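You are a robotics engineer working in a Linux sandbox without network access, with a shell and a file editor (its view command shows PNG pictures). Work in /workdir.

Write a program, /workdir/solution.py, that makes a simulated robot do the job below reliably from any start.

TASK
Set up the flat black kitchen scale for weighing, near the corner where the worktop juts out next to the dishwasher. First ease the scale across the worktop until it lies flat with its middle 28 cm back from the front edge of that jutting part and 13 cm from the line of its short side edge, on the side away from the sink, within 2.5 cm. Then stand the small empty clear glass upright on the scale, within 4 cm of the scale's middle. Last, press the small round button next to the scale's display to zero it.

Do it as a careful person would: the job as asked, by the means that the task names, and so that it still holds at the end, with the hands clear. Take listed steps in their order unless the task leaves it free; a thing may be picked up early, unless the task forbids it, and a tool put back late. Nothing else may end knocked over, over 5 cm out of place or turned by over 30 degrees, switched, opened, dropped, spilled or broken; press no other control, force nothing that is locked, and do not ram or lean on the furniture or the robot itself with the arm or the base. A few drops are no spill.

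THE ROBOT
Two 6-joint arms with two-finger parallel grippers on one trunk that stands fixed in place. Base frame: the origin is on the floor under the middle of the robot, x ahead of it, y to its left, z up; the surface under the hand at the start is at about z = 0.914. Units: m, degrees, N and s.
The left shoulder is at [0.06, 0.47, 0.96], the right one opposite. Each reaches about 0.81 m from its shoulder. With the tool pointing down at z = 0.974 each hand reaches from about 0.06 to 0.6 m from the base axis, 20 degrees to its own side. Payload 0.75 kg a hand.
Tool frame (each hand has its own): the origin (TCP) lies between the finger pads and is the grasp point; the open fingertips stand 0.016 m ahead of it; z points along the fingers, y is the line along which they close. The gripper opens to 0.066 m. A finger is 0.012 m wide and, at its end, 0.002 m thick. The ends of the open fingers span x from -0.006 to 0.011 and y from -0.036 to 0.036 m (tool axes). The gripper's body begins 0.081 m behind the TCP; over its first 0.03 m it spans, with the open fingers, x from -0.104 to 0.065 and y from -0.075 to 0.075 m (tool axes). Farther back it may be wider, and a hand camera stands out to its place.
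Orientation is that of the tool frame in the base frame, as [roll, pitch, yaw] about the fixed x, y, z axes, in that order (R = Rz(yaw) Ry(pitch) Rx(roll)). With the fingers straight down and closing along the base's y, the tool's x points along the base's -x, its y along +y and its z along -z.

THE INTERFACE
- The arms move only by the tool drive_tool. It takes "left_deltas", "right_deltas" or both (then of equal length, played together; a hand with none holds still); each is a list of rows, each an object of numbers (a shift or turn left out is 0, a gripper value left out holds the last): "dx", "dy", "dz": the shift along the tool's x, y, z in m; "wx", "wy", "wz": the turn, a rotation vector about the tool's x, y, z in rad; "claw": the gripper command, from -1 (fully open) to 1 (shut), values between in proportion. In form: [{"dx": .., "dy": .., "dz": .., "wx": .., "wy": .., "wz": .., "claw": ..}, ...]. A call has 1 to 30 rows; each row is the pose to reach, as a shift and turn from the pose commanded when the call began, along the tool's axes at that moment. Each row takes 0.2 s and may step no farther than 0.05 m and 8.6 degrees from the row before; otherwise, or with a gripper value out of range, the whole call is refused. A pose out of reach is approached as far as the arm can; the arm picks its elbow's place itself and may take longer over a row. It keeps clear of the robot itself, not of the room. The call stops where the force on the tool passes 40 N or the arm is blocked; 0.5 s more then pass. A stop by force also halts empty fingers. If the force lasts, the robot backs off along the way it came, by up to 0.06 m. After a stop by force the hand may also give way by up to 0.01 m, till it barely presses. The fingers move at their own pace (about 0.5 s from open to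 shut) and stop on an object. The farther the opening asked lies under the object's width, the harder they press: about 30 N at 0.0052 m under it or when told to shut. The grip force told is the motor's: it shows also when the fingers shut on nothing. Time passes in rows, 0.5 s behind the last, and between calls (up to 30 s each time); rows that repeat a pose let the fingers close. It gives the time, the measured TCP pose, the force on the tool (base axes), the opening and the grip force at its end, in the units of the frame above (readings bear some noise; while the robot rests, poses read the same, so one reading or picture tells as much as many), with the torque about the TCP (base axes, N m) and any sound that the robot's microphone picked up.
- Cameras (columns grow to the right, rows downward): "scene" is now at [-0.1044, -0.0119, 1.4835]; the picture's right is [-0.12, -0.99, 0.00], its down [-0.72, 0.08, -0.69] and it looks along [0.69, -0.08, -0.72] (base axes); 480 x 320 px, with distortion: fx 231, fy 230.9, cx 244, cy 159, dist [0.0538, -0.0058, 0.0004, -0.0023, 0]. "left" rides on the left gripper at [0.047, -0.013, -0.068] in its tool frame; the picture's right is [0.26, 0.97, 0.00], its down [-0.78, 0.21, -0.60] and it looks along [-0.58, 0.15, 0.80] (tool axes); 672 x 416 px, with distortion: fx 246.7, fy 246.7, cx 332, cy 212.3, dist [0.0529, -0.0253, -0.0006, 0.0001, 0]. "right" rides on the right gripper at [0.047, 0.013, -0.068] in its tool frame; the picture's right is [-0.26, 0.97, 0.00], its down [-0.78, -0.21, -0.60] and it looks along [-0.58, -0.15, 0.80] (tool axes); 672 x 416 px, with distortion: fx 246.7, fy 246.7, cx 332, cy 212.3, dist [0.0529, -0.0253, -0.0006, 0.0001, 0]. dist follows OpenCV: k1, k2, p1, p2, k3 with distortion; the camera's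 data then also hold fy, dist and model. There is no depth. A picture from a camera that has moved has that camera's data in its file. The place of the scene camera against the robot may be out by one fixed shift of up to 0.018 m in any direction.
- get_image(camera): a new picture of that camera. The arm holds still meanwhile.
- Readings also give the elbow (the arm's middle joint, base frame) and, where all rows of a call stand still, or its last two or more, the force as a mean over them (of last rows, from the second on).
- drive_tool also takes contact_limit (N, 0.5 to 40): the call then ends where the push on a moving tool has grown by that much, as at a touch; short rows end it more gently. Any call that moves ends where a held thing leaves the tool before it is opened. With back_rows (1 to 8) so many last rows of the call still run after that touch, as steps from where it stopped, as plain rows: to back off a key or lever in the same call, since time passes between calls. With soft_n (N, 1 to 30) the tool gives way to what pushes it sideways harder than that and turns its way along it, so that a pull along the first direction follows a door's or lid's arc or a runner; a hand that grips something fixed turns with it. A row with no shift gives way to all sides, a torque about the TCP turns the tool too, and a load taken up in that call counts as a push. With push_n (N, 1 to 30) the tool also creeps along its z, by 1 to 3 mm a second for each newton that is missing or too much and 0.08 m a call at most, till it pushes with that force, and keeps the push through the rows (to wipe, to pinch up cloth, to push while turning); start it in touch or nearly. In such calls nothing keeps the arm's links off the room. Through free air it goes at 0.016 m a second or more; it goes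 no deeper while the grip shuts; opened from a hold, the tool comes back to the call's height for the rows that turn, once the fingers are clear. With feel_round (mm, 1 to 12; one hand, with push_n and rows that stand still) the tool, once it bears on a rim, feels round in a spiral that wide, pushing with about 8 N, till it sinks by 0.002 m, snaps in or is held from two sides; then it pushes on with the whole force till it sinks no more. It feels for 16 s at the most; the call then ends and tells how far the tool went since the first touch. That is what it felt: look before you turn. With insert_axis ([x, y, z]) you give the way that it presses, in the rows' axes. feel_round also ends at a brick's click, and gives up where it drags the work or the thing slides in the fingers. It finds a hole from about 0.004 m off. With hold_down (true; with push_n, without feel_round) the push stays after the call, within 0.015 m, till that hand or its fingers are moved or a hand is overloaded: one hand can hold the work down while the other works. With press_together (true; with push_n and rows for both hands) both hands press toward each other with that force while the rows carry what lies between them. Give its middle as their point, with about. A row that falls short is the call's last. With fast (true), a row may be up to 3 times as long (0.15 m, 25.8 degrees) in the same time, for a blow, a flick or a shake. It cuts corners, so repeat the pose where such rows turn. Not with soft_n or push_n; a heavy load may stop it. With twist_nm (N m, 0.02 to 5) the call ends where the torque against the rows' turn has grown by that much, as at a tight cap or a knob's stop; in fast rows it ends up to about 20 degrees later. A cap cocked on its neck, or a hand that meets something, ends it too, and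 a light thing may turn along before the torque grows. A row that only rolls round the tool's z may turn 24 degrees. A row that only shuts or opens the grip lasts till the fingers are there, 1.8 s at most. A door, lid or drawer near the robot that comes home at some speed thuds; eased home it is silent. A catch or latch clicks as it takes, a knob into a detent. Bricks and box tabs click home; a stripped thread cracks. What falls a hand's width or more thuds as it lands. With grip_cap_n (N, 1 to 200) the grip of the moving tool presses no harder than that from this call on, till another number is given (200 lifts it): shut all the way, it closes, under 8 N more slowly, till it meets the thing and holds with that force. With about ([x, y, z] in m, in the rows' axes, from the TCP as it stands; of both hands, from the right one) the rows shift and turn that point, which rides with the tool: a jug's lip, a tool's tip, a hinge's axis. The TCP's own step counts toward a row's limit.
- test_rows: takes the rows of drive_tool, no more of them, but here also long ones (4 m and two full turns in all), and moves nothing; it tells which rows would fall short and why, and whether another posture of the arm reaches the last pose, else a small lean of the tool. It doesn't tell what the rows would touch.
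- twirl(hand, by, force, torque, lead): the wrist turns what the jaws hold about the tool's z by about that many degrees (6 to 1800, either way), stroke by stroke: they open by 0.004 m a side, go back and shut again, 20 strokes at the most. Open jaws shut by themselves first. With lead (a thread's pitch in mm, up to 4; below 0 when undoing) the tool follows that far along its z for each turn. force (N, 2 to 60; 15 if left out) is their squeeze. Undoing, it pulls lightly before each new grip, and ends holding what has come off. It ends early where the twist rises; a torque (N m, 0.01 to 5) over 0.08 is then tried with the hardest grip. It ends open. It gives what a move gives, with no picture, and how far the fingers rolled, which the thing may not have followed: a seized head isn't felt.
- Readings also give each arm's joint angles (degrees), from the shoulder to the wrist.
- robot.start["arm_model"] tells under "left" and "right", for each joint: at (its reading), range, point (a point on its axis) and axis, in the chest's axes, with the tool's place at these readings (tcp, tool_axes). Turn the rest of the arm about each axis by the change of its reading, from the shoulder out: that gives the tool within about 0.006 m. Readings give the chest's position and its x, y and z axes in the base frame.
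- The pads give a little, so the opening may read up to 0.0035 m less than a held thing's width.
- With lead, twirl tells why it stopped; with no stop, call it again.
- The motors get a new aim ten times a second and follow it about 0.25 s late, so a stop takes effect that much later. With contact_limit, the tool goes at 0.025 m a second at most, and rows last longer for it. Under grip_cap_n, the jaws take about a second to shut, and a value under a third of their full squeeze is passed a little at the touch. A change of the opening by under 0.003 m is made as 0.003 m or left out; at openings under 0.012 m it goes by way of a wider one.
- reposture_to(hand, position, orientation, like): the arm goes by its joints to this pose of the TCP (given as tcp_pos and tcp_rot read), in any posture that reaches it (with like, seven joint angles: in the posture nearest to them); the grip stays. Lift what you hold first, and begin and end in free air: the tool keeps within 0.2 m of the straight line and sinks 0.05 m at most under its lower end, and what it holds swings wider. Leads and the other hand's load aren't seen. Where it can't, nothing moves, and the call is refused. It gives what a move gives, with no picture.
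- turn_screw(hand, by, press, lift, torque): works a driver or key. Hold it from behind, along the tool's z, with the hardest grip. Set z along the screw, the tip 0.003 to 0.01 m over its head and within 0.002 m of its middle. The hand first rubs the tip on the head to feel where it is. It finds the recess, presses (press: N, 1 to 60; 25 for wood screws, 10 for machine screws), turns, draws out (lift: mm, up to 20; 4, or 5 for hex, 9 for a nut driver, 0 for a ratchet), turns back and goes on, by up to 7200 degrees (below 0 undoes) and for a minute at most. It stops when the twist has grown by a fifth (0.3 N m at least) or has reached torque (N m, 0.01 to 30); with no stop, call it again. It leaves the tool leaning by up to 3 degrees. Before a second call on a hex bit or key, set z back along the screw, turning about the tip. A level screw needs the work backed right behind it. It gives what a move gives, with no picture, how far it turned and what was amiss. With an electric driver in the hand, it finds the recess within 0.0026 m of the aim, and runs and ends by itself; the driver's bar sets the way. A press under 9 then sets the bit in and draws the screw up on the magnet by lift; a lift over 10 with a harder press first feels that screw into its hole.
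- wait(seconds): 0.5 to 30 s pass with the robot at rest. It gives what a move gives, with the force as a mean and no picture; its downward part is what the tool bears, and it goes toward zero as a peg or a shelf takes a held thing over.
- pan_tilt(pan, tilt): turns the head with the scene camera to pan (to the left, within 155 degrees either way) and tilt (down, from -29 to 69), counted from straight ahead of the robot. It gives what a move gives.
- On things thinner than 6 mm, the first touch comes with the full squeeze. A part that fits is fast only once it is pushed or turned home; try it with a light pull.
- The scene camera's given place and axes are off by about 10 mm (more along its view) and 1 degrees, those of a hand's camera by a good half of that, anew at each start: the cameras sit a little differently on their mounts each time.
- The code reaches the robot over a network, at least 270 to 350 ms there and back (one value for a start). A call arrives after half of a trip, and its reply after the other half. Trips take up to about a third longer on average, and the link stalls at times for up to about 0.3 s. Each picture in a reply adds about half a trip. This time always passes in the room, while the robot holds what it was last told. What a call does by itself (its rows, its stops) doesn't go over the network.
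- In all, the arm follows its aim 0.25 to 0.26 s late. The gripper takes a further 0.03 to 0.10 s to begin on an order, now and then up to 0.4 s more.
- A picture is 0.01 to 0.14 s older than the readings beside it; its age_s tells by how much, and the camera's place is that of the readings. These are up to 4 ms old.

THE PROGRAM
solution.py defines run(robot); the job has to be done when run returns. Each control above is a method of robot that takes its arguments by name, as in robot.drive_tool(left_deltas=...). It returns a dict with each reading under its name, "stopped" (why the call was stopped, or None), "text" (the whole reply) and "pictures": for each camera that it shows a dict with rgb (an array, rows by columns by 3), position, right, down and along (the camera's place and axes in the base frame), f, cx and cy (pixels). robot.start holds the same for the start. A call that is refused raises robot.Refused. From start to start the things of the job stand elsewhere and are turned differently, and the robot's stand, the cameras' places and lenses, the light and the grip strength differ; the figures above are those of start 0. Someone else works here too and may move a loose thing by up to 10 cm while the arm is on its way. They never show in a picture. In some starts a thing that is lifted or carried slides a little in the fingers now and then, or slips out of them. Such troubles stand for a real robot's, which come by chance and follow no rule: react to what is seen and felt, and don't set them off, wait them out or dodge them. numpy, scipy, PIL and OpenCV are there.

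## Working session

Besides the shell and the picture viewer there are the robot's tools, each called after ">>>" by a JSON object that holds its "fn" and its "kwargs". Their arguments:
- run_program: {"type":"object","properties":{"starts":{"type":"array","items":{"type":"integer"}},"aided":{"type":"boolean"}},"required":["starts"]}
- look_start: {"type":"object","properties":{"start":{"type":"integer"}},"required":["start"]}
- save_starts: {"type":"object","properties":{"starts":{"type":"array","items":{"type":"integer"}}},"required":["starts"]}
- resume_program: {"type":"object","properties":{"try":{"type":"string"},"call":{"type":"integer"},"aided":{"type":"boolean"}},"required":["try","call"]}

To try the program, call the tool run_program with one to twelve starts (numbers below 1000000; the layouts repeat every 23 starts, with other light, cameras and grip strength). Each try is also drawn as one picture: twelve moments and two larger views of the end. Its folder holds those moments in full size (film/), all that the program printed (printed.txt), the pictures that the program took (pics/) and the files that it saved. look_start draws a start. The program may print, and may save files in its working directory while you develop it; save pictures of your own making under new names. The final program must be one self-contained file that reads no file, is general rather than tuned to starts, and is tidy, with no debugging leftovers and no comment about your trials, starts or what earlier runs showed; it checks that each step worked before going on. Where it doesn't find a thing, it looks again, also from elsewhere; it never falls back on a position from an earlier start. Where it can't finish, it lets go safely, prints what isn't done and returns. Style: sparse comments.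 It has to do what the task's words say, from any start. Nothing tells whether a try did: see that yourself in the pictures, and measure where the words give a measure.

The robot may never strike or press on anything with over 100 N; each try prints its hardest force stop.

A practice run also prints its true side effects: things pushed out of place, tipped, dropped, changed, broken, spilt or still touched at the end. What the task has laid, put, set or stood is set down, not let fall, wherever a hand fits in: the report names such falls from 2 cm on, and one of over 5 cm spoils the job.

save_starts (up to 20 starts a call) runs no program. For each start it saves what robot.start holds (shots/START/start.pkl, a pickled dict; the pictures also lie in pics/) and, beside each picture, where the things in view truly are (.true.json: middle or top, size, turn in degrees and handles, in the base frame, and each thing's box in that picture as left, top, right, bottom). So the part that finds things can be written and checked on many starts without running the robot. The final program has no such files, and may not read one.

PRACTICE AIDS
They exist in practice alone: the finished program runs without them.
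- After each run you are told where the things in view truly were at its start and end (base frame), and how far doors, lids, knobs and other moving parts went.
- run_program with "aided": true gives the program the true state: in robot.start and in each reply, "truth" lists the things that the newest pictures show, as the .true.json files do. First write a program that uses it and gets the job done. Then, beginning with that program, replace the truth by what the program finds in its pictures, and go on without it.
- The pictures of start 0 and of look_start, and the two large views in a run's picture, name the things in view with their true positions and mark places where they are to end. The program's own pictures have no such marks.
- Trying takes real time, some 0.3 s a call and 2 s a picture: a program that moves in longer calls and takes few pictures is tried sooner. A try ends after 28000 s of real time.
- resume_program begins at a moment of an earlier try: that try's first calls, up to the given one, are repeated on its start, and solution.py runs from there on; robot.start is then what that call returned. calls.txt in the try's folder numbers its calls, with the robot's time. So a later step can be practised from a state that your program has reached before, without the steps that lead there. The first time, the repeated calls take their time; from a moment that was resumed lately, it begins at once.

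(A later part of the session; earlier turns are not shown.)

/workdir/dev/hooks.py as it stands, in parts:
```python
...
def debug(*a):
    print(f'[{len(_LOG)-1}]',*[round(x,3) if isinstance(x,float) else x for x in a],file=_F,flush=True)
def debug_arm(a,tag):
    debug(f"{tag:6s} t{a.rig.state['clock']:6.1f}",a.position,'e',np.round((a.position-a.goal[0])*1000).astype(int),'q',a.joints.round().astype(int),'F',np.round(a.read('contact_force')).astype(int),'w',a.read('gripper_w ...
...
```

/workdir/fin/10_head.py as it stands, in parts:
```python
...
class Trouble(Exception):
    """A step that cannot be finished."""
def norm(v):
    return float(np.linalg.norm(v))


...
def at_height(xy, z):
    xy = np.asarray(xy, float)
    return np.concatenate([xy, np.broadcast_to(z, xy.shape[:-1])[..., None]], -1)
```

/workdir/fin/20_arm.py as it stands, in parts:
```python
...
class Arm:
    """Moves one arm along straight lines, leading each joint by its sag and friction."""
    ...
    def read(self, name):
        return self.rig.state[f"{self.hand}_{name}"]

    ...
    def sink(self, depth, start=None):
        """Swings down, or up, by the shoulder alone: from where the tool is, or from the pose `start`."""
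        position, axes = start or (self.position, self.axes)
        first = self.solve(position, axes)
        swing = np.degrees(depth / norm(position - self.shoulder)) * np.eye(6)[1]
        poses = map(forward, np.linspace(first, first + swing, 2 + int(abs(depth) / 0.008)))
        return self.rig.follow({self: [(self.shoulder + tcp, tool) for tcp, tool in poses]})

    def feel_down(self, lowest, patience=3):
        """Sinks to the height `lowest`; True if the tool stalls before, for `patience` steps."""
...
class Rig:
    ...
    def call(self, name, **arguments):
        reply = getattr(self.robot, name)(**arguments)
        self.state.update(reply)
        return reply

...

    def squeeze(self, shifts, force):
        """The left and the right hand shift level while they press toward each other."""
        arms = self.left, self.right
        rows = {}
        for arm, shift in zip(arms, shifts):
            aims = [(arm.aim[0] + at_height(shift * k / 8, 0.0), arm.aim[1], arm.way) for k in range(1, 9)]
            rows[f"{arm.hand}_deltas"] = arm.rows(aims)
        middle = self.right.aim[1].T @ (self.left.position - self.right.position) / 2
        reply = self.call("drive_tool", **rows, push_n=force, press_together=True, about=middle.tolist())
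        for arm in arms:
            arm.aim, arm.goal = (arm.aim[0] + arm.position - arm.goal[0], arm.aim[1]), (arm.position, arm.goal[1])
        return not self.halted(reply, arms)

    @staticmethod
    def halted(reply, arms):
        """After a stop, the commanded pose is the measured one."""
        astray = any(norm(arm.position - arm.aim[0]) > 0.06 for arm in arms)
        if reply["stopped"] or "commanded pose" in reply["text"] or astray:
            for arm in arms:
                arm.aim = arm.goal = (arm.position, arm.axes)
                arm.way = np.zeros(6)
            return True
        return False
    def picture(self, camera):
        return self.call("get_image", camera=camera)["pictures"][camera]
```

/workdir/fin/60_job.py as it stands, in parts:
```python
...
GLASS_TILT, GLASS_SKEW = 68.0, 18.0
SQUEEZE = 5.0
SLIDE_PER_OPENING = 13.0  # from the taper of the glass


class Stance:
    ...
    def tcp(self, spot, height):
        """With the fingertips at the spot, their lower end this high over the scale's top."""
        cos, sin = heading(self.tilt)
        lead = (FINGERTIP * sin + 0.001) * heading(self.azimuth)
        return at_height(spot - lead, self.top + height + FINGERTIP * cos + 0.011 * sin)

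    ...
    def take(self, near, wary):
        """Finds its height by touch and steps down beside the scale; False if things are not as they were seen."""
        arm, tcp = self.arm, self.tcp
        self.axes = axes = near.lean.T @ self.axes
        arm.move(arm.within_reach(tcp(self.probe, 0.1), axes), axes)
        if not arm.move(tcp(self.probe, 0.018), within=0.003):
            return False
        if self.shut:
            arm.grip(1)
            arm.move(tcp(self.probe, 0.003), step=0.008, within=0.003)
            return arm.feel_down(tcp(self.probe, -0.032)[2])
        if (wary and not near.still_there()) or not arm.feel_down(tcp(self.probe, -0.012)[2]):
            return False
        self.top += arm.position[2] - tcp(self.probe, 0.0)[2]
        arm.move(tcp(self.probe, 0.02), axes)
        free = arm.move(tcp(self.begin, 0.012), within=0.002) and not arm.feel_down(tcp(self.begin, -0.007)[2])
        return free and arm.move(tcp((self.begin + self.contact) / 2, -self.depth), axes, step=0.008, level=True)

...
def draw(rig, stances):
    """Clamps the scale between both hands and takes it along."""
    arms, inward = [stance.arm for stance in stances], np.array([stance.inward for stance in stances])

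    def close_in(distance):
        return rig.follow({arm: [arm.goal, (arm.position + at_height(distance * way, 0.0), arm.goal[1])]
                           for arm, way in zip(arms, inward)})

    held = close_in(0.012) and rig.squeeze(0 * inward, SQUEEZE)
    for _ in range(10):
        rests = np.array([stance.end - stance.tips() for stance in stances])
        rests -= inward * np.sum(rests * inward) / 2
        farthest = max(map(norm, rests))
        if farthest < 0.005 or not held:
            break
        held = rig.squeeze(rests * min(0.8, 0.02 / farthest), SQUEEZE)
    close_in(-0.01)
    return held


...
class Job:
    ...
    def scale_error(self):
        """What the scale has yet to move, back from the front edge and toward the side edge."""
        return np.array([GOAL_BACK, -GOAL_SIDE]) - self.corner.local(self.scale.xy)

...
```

>>> {"fn": "resume_program", "kwargs": {"try": "runs/044_start201", "call": 132}}

```text
start 201: the program ran to its end; ended at 233 s after 1 calls; force stops 0; side effects: scale is still touched; picture: runs/047_start201/film.png
truly, at the start (base frame, m): kitchen scale middle [0.321, -0.122, 0.923], turned -90.0 degrees; near end of the bench top [0.655, -0.095, 0.914], turned -90.0 degrees; juice glass middle [0.563, 0.086, 0.952], turned 68.0 degrees; kitchen scale tare button middle [0.235, -0.177, 0.933], slid to -0.0 (shut 0.0, open 0.002); dishwasher start button middle [0.377, 0.132, 0.808], slid to -0.0 (shut 0.0, open 0.003); dishwasher quick button middle [0.377, 0.19, 0.808], slid to -0.0 (shut 0.0, open 0.003); dishwasher power button middle [0.377, 0.248, 0.808], slid to -0.0 (shut 0.0, open 0.003); spray trigger middle [0.715, 0.115, 1.144], turned to -0.0 degrees (shut 0.0, open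 22.0); used dinner plate middle [0.615, -0.41, 0.926], turned -90.0 degrees
truly, at the end (base frame, m): kitchen scale middle [0.516, -0.158, 0.923], turned -100.0 degrees; near end of the bench top [0.655, -0.095, 0.914], turned -90.0 degrees; juice glass middle [0.563, 0.086, 0.952], turned 68.0 degrees; kitchen scale tare button middle [0.421, -0.197, 0.933], slid to -0.0 (shut 0.0, open 0.002); cutlery drawer middle [0.526, -0.34, 0.751], slid to 0.0 (shut 0.0, open 0.59); used dinner plate middle [0.615, -0.41, 0.926], turned -90.0 degrees; dishwasher start button middle [0.377, 0.132, 0.808], slid to -0.0 (shut 0.0, open 0.003); dishwasher quick button middle [0.377, 0.19, 0.808], slid to -0.0 (shut 0.0, open 0.003); spray bottle middle [0.728, 0.143, 1.053], turned -115.0 degrees; dishwasher power button middle [0.377, 0.248, 0.808], slid to -0.0 (shut 0.0, open 0.003); spray trigger middle [0.715, 0.115, 1.144], turned to -0.0 degrees (shut 0.0, open 22.0); utensil drawer middle [0.522, -0.34, 0.564], slid to 0.0 (shut 0.0, open 0.59); dish brush middle [0.8, -0.415, 0.934], turned -88.0 degrees; used cereal bowl middle [0.56, -0.65, 0.948], turned -90.0 degrees; tumbler middle [0.71, -0.61, 0.96], turned -90.0 degrees; kitchen roll middle [0.9, -0.28, 1.029], turned -90.0 degrees
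truly, parts that move: kitchen scale tare button slides from 0 (shut) to 2 (open) mm: -0 at the start, -0 to -0 on the way, -0 at the end; dishwasher start button slides from 0 (shut) to 3 (open) mm: -0 at the start, -0 to -0 on the way, -0 at the end; dishwasher quick button slides from 0 (shut) to 3 (open) mm: -0 at the start, -0 to -0 on the way, -0 at the end; dishwasher power button slides from 0 (shut) to 3 (open) mm: -0 at the start, -0 to -0 on the way, -0 at the end; spray trigger turns from 0 (shut) to 22 (open) degrees: -0 at the start, -0 to -0 on the way, -0 at the end; cutlery drawer slides from 0 (shut) to 590 (open) mm: 0 at the start, 0 to 0 on the way, 0 at the end; utensil drawer slides from 0 (shut) to 590 (open) mm: 0 at the start, 0 to 0 on the way, 0 at the end
left [0.4725, -0.0582, 0.9247] [178.2, 41.8, 123.2] [24.7, -3.3, 7.4] [51.5, 42.1, 0.0, 61.3, 3.1, 34.9, -6.5]
right [0.4666, -0.2433, 0.9322] [179.0, 6.5, -134.8] [18.2, -20.4, 11.5] [27.9, 20.1, 0.0, 87.6, 3.1, 66.5, -18.4]
clock: 232.4
```

>>> {"fn": "resume_program", "kwargs": {"try": "runs/044_start201", "call": 136}}

```text
start 201: the program ran to its end; ended at 243 s after 1 calls; force stops 0; side effects: scale is still touched; picture: runs/048_start201/film.png
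truly, at the start (base frame, m): kitchen scale middle [0.321, -0.122, 0.923], turned -90.0 degrees; near end of the bench top [0.655, -0.095, 0.914], turned -90.0 degrees; juice glass middle [0.563, 0.086, 0.952], turned 68.0 degrees; kitchen scale tare button middle [0.235, -0.177, 0.933], slid to -0.0 (shut 0.0, open 0.002); dishwasher start button middle [0.377, 0.132, 0.808], slid to -0.0 (shut 0.0, open 0.003); dishwasher quick button middle [0.377, 0.19, 0.808], slid to -0.0 (shut 0.0, open 0.003); dishwasher power button middle [0.377, 0.248, 0.808], slid to -0.0 (shut 0.0, open 0.003); spray trigger middle [0.715, 0.115, 1.144], turned to -0.0 degrees (shut 0.0, open 22.0); used dinner plate middle [0.615, -0.41, 0.926], turned -90.0 degrees
truly, at the end (base frame, m): kitchen scale middle [0.513, -0.155, 0.923], turned -100.0 degrees; near end of the bench top [0.655, -0.095, 0.914], turned -90.0 degrees; juice glass middle [0.563, 0.086, 0.952], turned 68.0 degrees; kitchen scale tare button middle [0.418, -0.194, 0.933], slid to -0.0 (shut 0.0, open 0.002); cutlery drawer middle [0.526, -0.34, 0.751], slid to 0.0 (shut 0.0, open 0.59); used dinner plate middle [0.615, -0.41, 0.926], turned -90.0 degrees; dishwasher start button middle [0.377, 0.132, 0.808], slid to -0.0 (shut 0.0, open 0.003); dishwasher quick button middle [0.377, 0.19, 0.808], slid to -0.0 (shut 0.0, open 0.003); dishwasher power button middle [0.377, 0.248, 0.808], slid to -0.0 (shut 0.0, open 0.003); spray bottle middle [0.728, 0.143, 1.053], turned -115.0 degrees; spray trigger middle [0.715, 0.115, 1.144], turned to -0.0 degrees (shut 0.0, open 22.0); utensil drawer middle [0.522, -0.34, 0.564], slid to 0.0 (shut 0.0, open 0.59); dish brush middle [0.8, -0.415, 0.934], turned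 -88.0 degrees; used cereal bowl middle [0.56, -0.65, 0.948], turned -90.0 degrees; tumbler middle [0.71, -0.61, 0.96], turned -90.0 degrees; kitchen roll middle [0.9, -0.28, 1.029], turned -90.0 degrees
truly, parts that move: kitchen scale tare button slides from 0 (shut) to 2 (open) mm: -0 at the start, -0 to -0 on the way, -0 at the end; dishwasher start button slides from 0 (shut) to 3 (open) mm: -0 at the start, -0 to -0 on the way, -0 at the end; dishwasher quick button slides from 0 (shut) to 3 (open) mm: -0 at the start, -0 to -0 on the way, -0 at the end; dishwasher power button slides from 0 (shut) to 3 (open) mm: -0 at the start, -0 to -0 on the way, -0 at the end; spray trigger turns from 0 (shut) to 22 (open) degrees: -0 at the start, -0 to -0 on the way, -0 at the end; cutlery drawer slides from 0 (shut) to 590 (open) mm: 0 at the start, 0 to 0 on the way, 0 at the end; utensil drawer slides from 0 (shut) to 590 (open) mm: 0 at the start, 0 to 0 on the way, 0 at the end
left [0.4693, -0.0556, 0.9251] [178.3, 41.5, 124.9] [20.7, 10.5, 7.6] [52.0, 41.2, 0.0, 62.6, 0.7, 34.7, -3.0]
right [0.4639, -0.241, 0.9323] [179.2, 6.4, -134.0] [7.6, -18.9, 8.1] [28.4, 19.9, 0.0, 87.8, 3.0, 66.5, -18.8]
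clock: 242.3
```

>>> {"fn": "resume_program", "kwargs": {"try": "runs/044_start201", "call": 139}}

```text
start 201: the program ran to its end; ended at 247 s after 1 calls; force stops 0; side effects: scale is still touched; picture: runs/049_start201/film.png
truly, at the start (base frame, m): kitchen scale middle [0.321, -0.122, 0.923], turned -90.0 degrees; near end of the bench top [0.655, -0.095, 0.914], turned -90.0 degrees; juice glass middle [0.563, 0.086, 0.952], turned 68.0 degrees; kitchen scale tare button middle [0.235, -0.177, 0.933], slid to -0.0 (shut 0.0, open 0.002); dishwasher start button middle [0.377, 0.132, 0.808], slid to -0.0 (shut 0.0, open 0.003); dishwasher quick button middle [0.377, 0.19, 0.808], slid to -0.0 (shut 0.0, open 0.003); dishwasher power button middle [0.377, 0.248, 0.808], slid to -0.0 (shut 0.0, open 0.003); spray trigger middle [0.715, 0.115, 1.144], turned to -0.0 degrees (shut 0.0, open 22.0); used dinner plate middle [0.615, -0.41, 0.926], turned -90.0 degrees
truly, at the end (base frame, m): kitchen scale middle [0.473, -0.15, 0.926], turned -77.0 degrees; near end of the bench top [0.655, -0.095, 0.914], turned -90.0 degrees; juice glass middle [0.563, 0.086, 0.952], turned 68.0 degrees; kitchen scale tare button middle [0.401, -0.224, 0.934], slid to -0.0 (shut 0.0, open 0.002); cutlery drawer middle [0.526, -0.34, 0.751], slid to 0.0 (shut 0.0, open 0.59); used dinner plate middle [0.615, -0.41, 0.926], turned -90.0 degrees; dishwasher start button middle [0.377, 0.132, 0.808], slid to -0.0 (shut 0.0, open 0.003); dishwasher quick button middle [0.377, 0.19, 0.808], slid to -0.0 (shut 0.0, open 0.003); dishwasher power button middle [0.377, 0.248, 0.808], slid to -0.0 (shut 0.0, open 0.003); utensil drawer middle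 [0.522, -0.34, 0.564], slid to 0.0 (shut 0.0, open 0.59); dish brush middle [0.8, -0.415, 0.934], turned -88.0 degrees; spray bottle middle [0.728, 0.143, 1.053], turned -115.0 degrees; used cereal bowl middle [0.56, -0.65, 0.948], turned -90.0 degrees; spray trigger middle [0.715, 0.115, 1.144], turned to -0.0 degrees (shut 0.0, open 22.0); tumbler middle [0.71, -0.61, 0.96], turned -90.0 degrees
truly, parts that move: kitchen scale tare button slides from 0 (shut) to 2 (open) mm: -0 at the start, -0 to -0 on the way, -0 at the end; dishwasher start button slides from 0 (shut) to 3 (open) mm: -0 at the start, -0 to -0 on the way, -0 at the end; dishwasher quick button slides from 0 (shut) to 3 (open) mm: -0 at the start, -0 to -0 on the way, -0 at the end; dishwasher power button slides from 0 (shut) to 3 (open) mm: -0 at the start, -0 to -0 on the way, -0 at the end; spray trigger turns from 0 (shut) to 22 (open) degrees: -0 at the start, -0 to -0 on the way, -0 at the end; cutlery drawer slides from 0 (shut) to 590 (open) mm: 0 at the start, 0 to 0 on the way, 0 at the end; utensil drawer slides from 0 (shut) to 590 (open) mm: 0 at the start, 0 to 0 on the way, 0 at the end
left [0.3984, -0.0709, 0.9318] [178.9, 37.9, 122.3] [-3.4, 16.1, -10.7] [58.4, 36.3, 0.0, 68.6, -2.5, 37.3, 2.5]
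right [0.4581, -0.2494, 0.9319] [178.9, 6.4, -133.0] [14.5, -13.7, 4.7] [27.6, 18.4, 0.0, 90.3, 3.5, 65.8, -20.8]
clock: 246.1
```

```bash
cd /workdir; for d in runs/030_* runs/031_*; do echo $d; grep -E 'stance|seat|push|TRUTH|!' $d/dbg.txt | cut -c1-150 | head -40; done
```

```text
runs/030_start63
[0]    TRUTH right scale[ 0.537 -0.124  0.923]y-91t0 glass[0.563 0.086 0.952]y68t0
[2] stance left 42 -50.0 1 0.545 [-0.073   0.0868]
[3] pushed False 2 [-0.0331 -0.0475]
[5] stance left 45 -50.0 1 0.535 [-0.073   0.0867]
[5] seat   t 185.1 [ 0.4601 -0.0067  0.926 ] e [0 0 5] q [-51  32  78   4  29   2] F [-3  2  8] w 0.0
[6] stance right 12 50.0 1 0.478 [-0.077  -0.0832]
[6] seat   t 207.1 [ 0.459  -0.2294  0.9302] e [-1  0  7] q [ 30  19  90   2  63 -19] F [-14  -9   8] w 0.0
[6] push   t 210.6 [ 0.4608 -0.0266  0.9266] e [0 0 0] q [-52  36  71   6  34  -1] F [-14  21   1] w 0.0
[6] push   t 210.6 [ 0.4609 -0.2105  0.9323] e [0 0 0] q [ 32  21  86   1  66 -17] F [-18 -16  -1] w 0.0
[6] push   t 213.0 [ 0.4637 -0.0334  0.927 ] e [0 0 0] q [-53  38  68   8  36  -5] F [-11  27   1] w 0.0
[6] push   t 213.0 [ 0.4552 -0.2185  0.9302] e [0 0 0] q [ 32  20  89   1  64 -17] F [19  8  8] w 0.0
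[6] push   t 215.4 [ 0.4534 -0.0482  0.9274] e [0 0 0] q [-55  39  66  11  37  -8] F [-9 30  0] w 0.0
[6] push   t 215.4 [ 0.4454 -0.2336  0.9302] e [0 0 0] q [ 31  17  93   1  62 -18] F [15  4  8] w 0.0
[6] push   t 217.8 [ 0.4419 -0.0612  0.9279] e [0 0 0] q [-57  40  64  13  38 -11] F [-8 31  3] w 0.0
[6] push   t 217.8 [ 0.4353 -0.2473  0.9304] e [0 0 0] q [ 30  14  97   1  61 -19] F [17  5  6] w 0.0
[6] push   t 220.2 [ 0.4324 -0.0708  0.928 ] e [0 0 0] q [-58  40  62  14  39 -14] F [-7 31  2] w 0.0
[6] push   t 220.2 [ 0.4299 -0.2575  0.9305] e [0 0 0] q [ 30  12 100   1  61 -20] F [16  2  7] w 0.0
[6] push   t 222.6 [ 0.4309 -0.072   0.928 ] e [0 0 0] q [-58  41  62  15  40 -14] F [-8 35  1] w 0.0
[6] push   t 222.6 [ 0.4293 -0.2587  0.9304] e [0 0 0] q [ 29  12 100   1  61 -20] F [14  0  7] w 0.0
[6] pushed True 2 [-0.0331 -0.0475]
[7]    TRUTH scene scale[ 0.508 -0.17   0.923]y-88t0 glass[0.563 0.086 0.952]y68t0
runs/031_start51
[0]    TRUTH right scale[ 0.623 -0.09   0.923]y-89t0 glass[0.633 0.206 0.952]y-122t0
[2] stance left 45 -50.0 1 0.58 [-0.0519  0.0838]
[3] seat   t 192.2 [0.5724 0.02   0.9368] e [ 1  0 10] q [-39  43  58 -14  35  14] F [-4  3  9] w 0.0
[4] stance right 24 50.0 1 0.543 [-0.0481 -0.0861]
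[5] seat   t 218.5 [ 0.5712 -0.2018  0.9298] e [ 0 -2  6] q [ 25  35  66   8  62 -31] F [-11  -6  11] w 0.0
[5] push   t 222.0 [0.5725 0.0029 0.9368] e [0 0 0] q [-40  47  50 -10  41  10] F [-22  22   0] w 0.0
[5] push   t 222.0 [ 0.572  -0.1855  0.9299] e [0 0 0] q [ 27  37  61   7  64 -29] F [-22 -14  -2] w 0.0
[5] push   t 224.4 [ 0.5763 -0.0046  0.9366] e [0 0 0] q [-41  50  45  -7  43   6] F [-19  29   0] w 0.0
[5] push   t 224.4 [ 0.5658 -0.192   0.93  ] e [0 0 0] q [ 27  35  66   7  62 -30] F [24 11  9] w 0.0
[5] push   t 226.8 [ 0.5701 -0.0162  0.9367] e [0 0 0] q [-43  51  43  -4  43   2] F [-18  32   0] w 0.0
[5] push   t 226.8 [ 0.5585 -0.2029  0.9299] e [0 0 0] q [ 26  32  70   8  60 -31] F [21  8  9] w 0.0
[5]    ! 229.4 drive_tool stopped in row 8 (left hand): the force on the tool passed its limit at 40 N (the readings are from after the stop); the com
[5] push   t 229.4 [ 0.5658 -0.0237  0.9367] e [0 0 0] q [-44  51  42  -2  44   0] F [ 13 -12   4] w 0.0
[5] push   t 229.4 [ 0.5557 -0.2126  0.9299] e [0 0 0] q [ 25  31  72   8  59 -31] F [6 1 6] w 0.0
[5] pushed False 2 [-0.0192 -0.0317]
[6]    TRUTH scene scale[ 0.612 -0.12   0.923]y-92t0 glass[0.633 0.206 0.952]y-122t0
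```

```bash
cd /workdir; python3 - <<'E'
import glob,re,numpy as np
rows=[]
for d in sorted(glob.glob('runs/0*_start*')):
    n=int(d[5:8])
    if n not in (17,19,20,21,22,32,37): continue
    try: L=open(d+'/dbg.txt').read().split('\n')
    except: continue
    last=None; pend=None; out=[]
    num=lambda s:[float(x) for x in re.findall(r'-?\d+\.?\d*(?:e-?\d+)?',s)]
    for l in L:
        l=l.split('] ',1)[-1]
        if l.startswith('scale error'):
            e=np.array(num(l)[:2])
            if pend is not None and last is not None:
                got=last-e
                out.append((pend*1000).round().astype(int).tolist()+((got-pend)*1000).round().astype(int).tolist())
            last=e; pend=None
        elif l.startswith('pushed True'):
            pend=np.array(num(l)[-2:])
    print(d[5:],' '.join(f"ask{o[0],o[1]} err{o[2],o[3]} |" for o in out))
E
```

```text
017_start0 ask(1, -70) err(0, -1) | ask(57, 2) err(0, 0) |
017_start1 ask(98, 2) err(3, -4) | ask(62, 4) err(6, 1) |
017_start10 ask(0, -48) err(-4, -6) | ask(82, 6) err(2, 8) | ask(53, -7) err(0, 3) |
017_start2 ask(-1, -43) err(-7, 0) | ask(70, -2) err(1, 2) | ask(46, -1) err(7, 2) |
017_start3 ask(87, -16) err(-23, -98) | ask(0, 97) err(11, 0) | ask(71, 1) err(0, 6) |
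017_start9 ask(0, 51) err(58, 3) | ask(85, -3) err(2, 7) |
019_start11 ask(68, -28) err(5, 17) | ask(0, -27) err(6, 8) | ask(36, -8) err(1, 8) |
019_start12 ask(93, -17) err(0, 3) |
019_start4 ask(73, -5) err(2, -4) | ask(47, 4) err(4, -2) |
019_start6 ask(95, -6) err(10, -4) | ask(54, 5) err(9, -5) |
019_start7 ask(105, 40) err(5, -13) | ask(65, 13) err(1, -7) |
019_start8 ask(100, -35) err(4, 13) | ask(62, -14) err(0, 2) |
020_start11 ask(0, -37) err(-2, -2) | ask(70, 0) err(7, -5) | ask(40, 6) err(-4, -8) |
020_start13 
020_start14 ask(0, 73) err(-2, -13) | ask(108, 12) err(7, -5) | ask(65, 7) err(4, -1) |
020_start15 ask(109, 43) err(4, -7) | ask(70, 9) err(-2, -3) |
020_start16 ask(105, -34) err(1, 18) | ask(68, -19) err(1, 2) |
020_start17 ask(107, -40) err(4, 20) | ask(68, -20) err(4, 3) |
020_start18 ask(107, -37) err(2, 20) | ask(68, -21) err(-3, 4) |
020_start19 ask(62, -4) err(5, -4) | ask(37, 4) err(3, -2) |
021_start13 ask(0, -28) err(-1, 5) | ask(77, -6) err(-1, 5) |
021_start17 ask(107, -40) err(6, 23) | ask(0, -21) err(2, 5) | ask(64, -6) err(5, -1) |
021_start20 ask(-1, 69) err(3, 6) | ask(90, -5) err(3, 2) | ask(57, -2) err(5, -5) |
021_start21 ask(77, -6) err(3, 1) | ask(49, -2) err(3, 1) |
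021_start22 ask(0, 69) err(-6, 12) | ask(77, -12) err(3, 1) | ask(48, -1) err(1, -3) |
022_start25 ask(0, -42) err(-2, 0) | ask(66, 0) err(1, 4) | ask(43, -4) err(2, -3) |
022_start26 ask(87, -18) err(5, 3) | ask(54, -3) err(2, 1) |
022_start28 ask(0, 32) err(0, 2) | ask(85, -2) err(7, 3) |
022_start40 ask(108, -39) err(13, 17) | ask(59, -17) err(-3, 2) |
032_start100 ask(0, -32) err(1, -3) | ask(65, 3) err(-1, 4) | ask(44, -4) err(7, -1) |
032_start101 ask(0, 50) err(0, 4) | ask(86, -5) err(5, 2) | ask(52, -2) err(6, 3) |
032_start102 ask(1, -45) err(-3, 3) | ask(81, -1) err(1, 3) | ask(53, -4) err(-4, -1) |
032_start103 ask(0, -36) err(-1, -4) | ask(68, 4) err(4, -7) | ask(41, 8) err(1, -5) |
032_start104 ask(93, -18) err(4, 8) |
032_start105 ask(92, -24) err(-2, 7) | ask(64, -6) err(5, 5) |
032_start106 ask(-1, 75) err(4, 4) | ask(105, -1) err(2, -7) | ask(68, 6) err(-2, -10) |
032_start107 ask(0, 45) err(-1, 3) | ask(109, -2) err(5, -4) | ask(68, 3) err(5, -6) |
037_start108 ask(103, -38) err(1, 16) | ask(67, -17) err(6, 2) |
037_start109 ask(108, -36) err(7, 10) | ask(65, -10) err(-3, -3) |
037_start110 ask(106, -39) err(3, 23) | ask(67, -24) err(-36, 9) | ask(36, -9) err(3, 3) |
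037_start111 ask(63, -5) err(8, -4) | ask(34, 4) err(2, -3) |
037_start112 ask(0, 69) err(-2, 5) | ask(91, -6) err(6, -4) | ask(55, 4) err(3, -5) |
037_start113 ask(78, -6) err(2, 5) | ask(50, -5) err(4, 5) |
037_start114 ask(82, -3) err(-3, -1) |
037_start120 ask(1, -37) err(0, -1) | ask(86, 2) err(-4, -7) | ask(61, 7) err(-3, -8) |
```

```bash
cd /workdir; python3 - <<'E'
def edit(f,pairs):
    s=open(f).read()
    for a,b in pairs:
        assert s.count(a)==1,(f,a,s.count(a))
        s=s.replace(a,b)
    open(f,'w').write(s)
s=open('fin/20_arm.py').read()
a=s.index('    def squeeze('); b=s.index('    @staticmethod\n    def halted')
s=s[:a]+'''    def squeeze(self, shifts, force):
        """The left and the right hand shift while they press toward each other."""
        arms, rows = (self.left, self.right), {}
        for arm, shift in zip(arms, shifts):
            aims = [(arm.aim[0] + shift * k / 8, arm.aim[1], arm.way) for k in range(1, 9)]
            rows[f"{arm.hand}_deltas"] = arm.rows(aims)
        gap = self.left.position - self.right.position
        middle = self.right.aim[1].T @ gap / 2
        reply = self.call("drive_tool", **rows, push_n=force, press_together=True, about=middle.tolist())
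        for arm, shift in zip(arms, shifts):
            crept = gap * (gap @ (arm.position - arm.goal[0] - shift)) / (gap @ gap)
            arm.aim, arm.goal = ((position + shift + crept, axes) for position, axes in (arm.aim, arm.goal))
        return not self.halted(reply, arms)

'''+s[b:]
open('fin/20_arm.py','w').write(s)
edit('fin/60_job.py',[
('''    held = close_in(0.012) and rig.squeeze(0 * inward, SQUEEZE)
''','''    held = close_in(0.012) and rig.squeeze(np.zeros((2, 3)), SQUEEZE)
'''),
('''        if farthest < 0.005 or not held:
            break
        held = rig.squeeze(rests * min(0.8, 0.02 / farthest), SQUEEZE)
''','''        stuck = any(norm(arm.position - arm.goal[0]) > 0.03 for arm in arms)
        if farthest < 0.005 or stuck or not held:
            break
        held = rig.squeeze(at_height(rests * min(0.8, 0.015 / farthest), 0.0), SQUEEZE)
'''),
('''            return arm.feel_down(tcp(self.probe, -0.032)[2])
''','''            return arm.feel_down(tcp(self.probe, -0.032)[2]) and arm.sink(-LIFT)
'''),
('SQUEEZE = 5.0\n','SQUEEZE = 5.0\nLIFT=0.005\n'),
])
E
cat > dev/x8.py <<'E'
def _wrap(cls,name,tag):
    f=getattr(cls,name)
    def g(self,*a,**k):
        r=f(self,*a,**k); rig=self if isinstance(self,Rig) else self.arm.rig
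        if isinstance(self,Rig):
            debug('squeeze',np.round(a[0]*1000).tolist()); debug_arm(rig.left,tag); debug_arm(rig.right,tag)
        else: debug_arm(self.arm,tag)
        rig.picture('scene'); return r
    setattr(cls,name,g)
_wrap(Rig,'squeeze','sq'); _wrap(Stance,'take','take'); _wrap(Stance,'leave','leave')
_fd=Arm.feel_down
def _fd2(self,*a):
    r=_fd(self,*a); debug_arm(self,f'felt{int(r)}'); return r
Arm.feel_down=_fd2
_ov=Job.overview
def _ov2(self):
    _ov(self); debug('scale error',self.scale_error(),self.scale.yaw)
Job.overview=_ov2
def _stop(self): raise Trouble('stop')
Job.fetch_glass=_stop
E
cat fin/*.py dev/hooks.py dev/x8.py > solution.py
```

```text
(no output)
```

>>> {"fn": "resume_program", "kwargs": {"try": "runs/044_start201", "call": 89, "aided": true}}

```text
start 201: the program ran to its end; ended at 1423 s after 757 calls; force stops 11, the hardest at 40 N; side effects: none; picture: runs/050_start201/film.png
truly, at the start (base frame, m): kitchen scale middle [0.321, -0.122, 0.923], turned -90.0 degrees; near end of the bench top [0.655, -0.095, 0.914], turned -90.0 degrees; juice glass middle [0.563, 0.086, 0.952], turned 68.0 degrees; kitchen scale tare button middle [0.235, -0.177, 0.933], slid to -0.0 (shut 0.0, open 0.002); dishwasher start button middle [0.377, 0.132, 0.808], slid to -0.0 (shut 0.0, open 0.003); dishwasher quick button middle [0.377, 0.19, 0.808], slid to -0.0 (shut 0.0, open 0.003); dishwasher power button middle [0.377, 0.248, 0.808], slid to -0.0 (shut 0.0, open 0.003); spray trigger middle [0.715, 0.115, 1.144], turned to -0.0 degrees (shut 0.0, open 22.0); used dinner plate middle [0.615, -0.41, 0.926], turned -90.0 degrees
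truly, at the end (base frame, m): kitchen scale middle [0.565, -0.17, 0.923], turned -115.0 degrees; near end of the bench top [0.655, -0.095, 0.914], turned -90.0 degrees; juice glass middle [0.563, 0.086, 0.952], turned 68.0 degrees; kitchen scale tare button middle [0.463, -0.183, 0.933], slid to -0.0 (shut 0.0, open 0.002); salad spinner bowl middle [0.588, 0.392, 0.984], turned -90.0 degrees; salad spinner basket middle [0.588, 0.392, 0.977], turned -90.0 degrees; striped tea towel middle [0.478, 0.648, 0.929], its own corners [[0.507, 0.755, 0.843], [0.314, 0.615, 0.861], [0.511, 0.55, 0.921], [0.376, 0.661, 0.941]], 25% lying open; used dinner plate middle [0.615, -0.41, 0.926], turned -90.0 degrees; used cereal bowl middle [0.56, -0.65, 0.948], turned -90.0 degrees; dishwasher power button middle [0.377, 0.248, 0.808], slid to -0.0 (shut 0.0, open 0.003); frying pan middle [0.699, 0.47, 0.986], turned 77.0 degrees; dishwasher quick button middle [0.377, 0.19, 0.808], slid to -0.0 (shut 0.0, open 0.003); printed drying mat middle [0.666, 0.453, 0.917], turned -90.0 degrees
truly, parts that move: kitchen scale tare button slides from 0 (shut) to 2 (open) mm: -0 at the start, -0 to -0 on the way, -0 at the end; dishwasher start button slides from 0 (shut) to 3 (open) mm: -0 at the start, -0 to -0 on the way, -0 at the end; dishwasher quick button slides from 0 (shut) to 3 (open) mm: -0 at the start, -0 to -0 on the way, -0 at the end; dishwasher power button slides from 0 (shut) to 3 (open) mm: -0 at the start, -0 to -0 on the way, -0 at the end; spray trigger turns from 0 (shut) to 22 (open) degrees: -0 at the start, -0 to -0 on the way, -0 at the end; cutlery drawer slides from 0 (shut) to 590 (open) mm: 0 at the start, 0 to 0 on the way, 0 at the end; utensil drawer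 slides from 0 (shut) to 590 (open) mm: 0 at the start, 0 to 0 on the way, 0 at the end
Not done: the scale is not at its place, and the glass and the button are left
```

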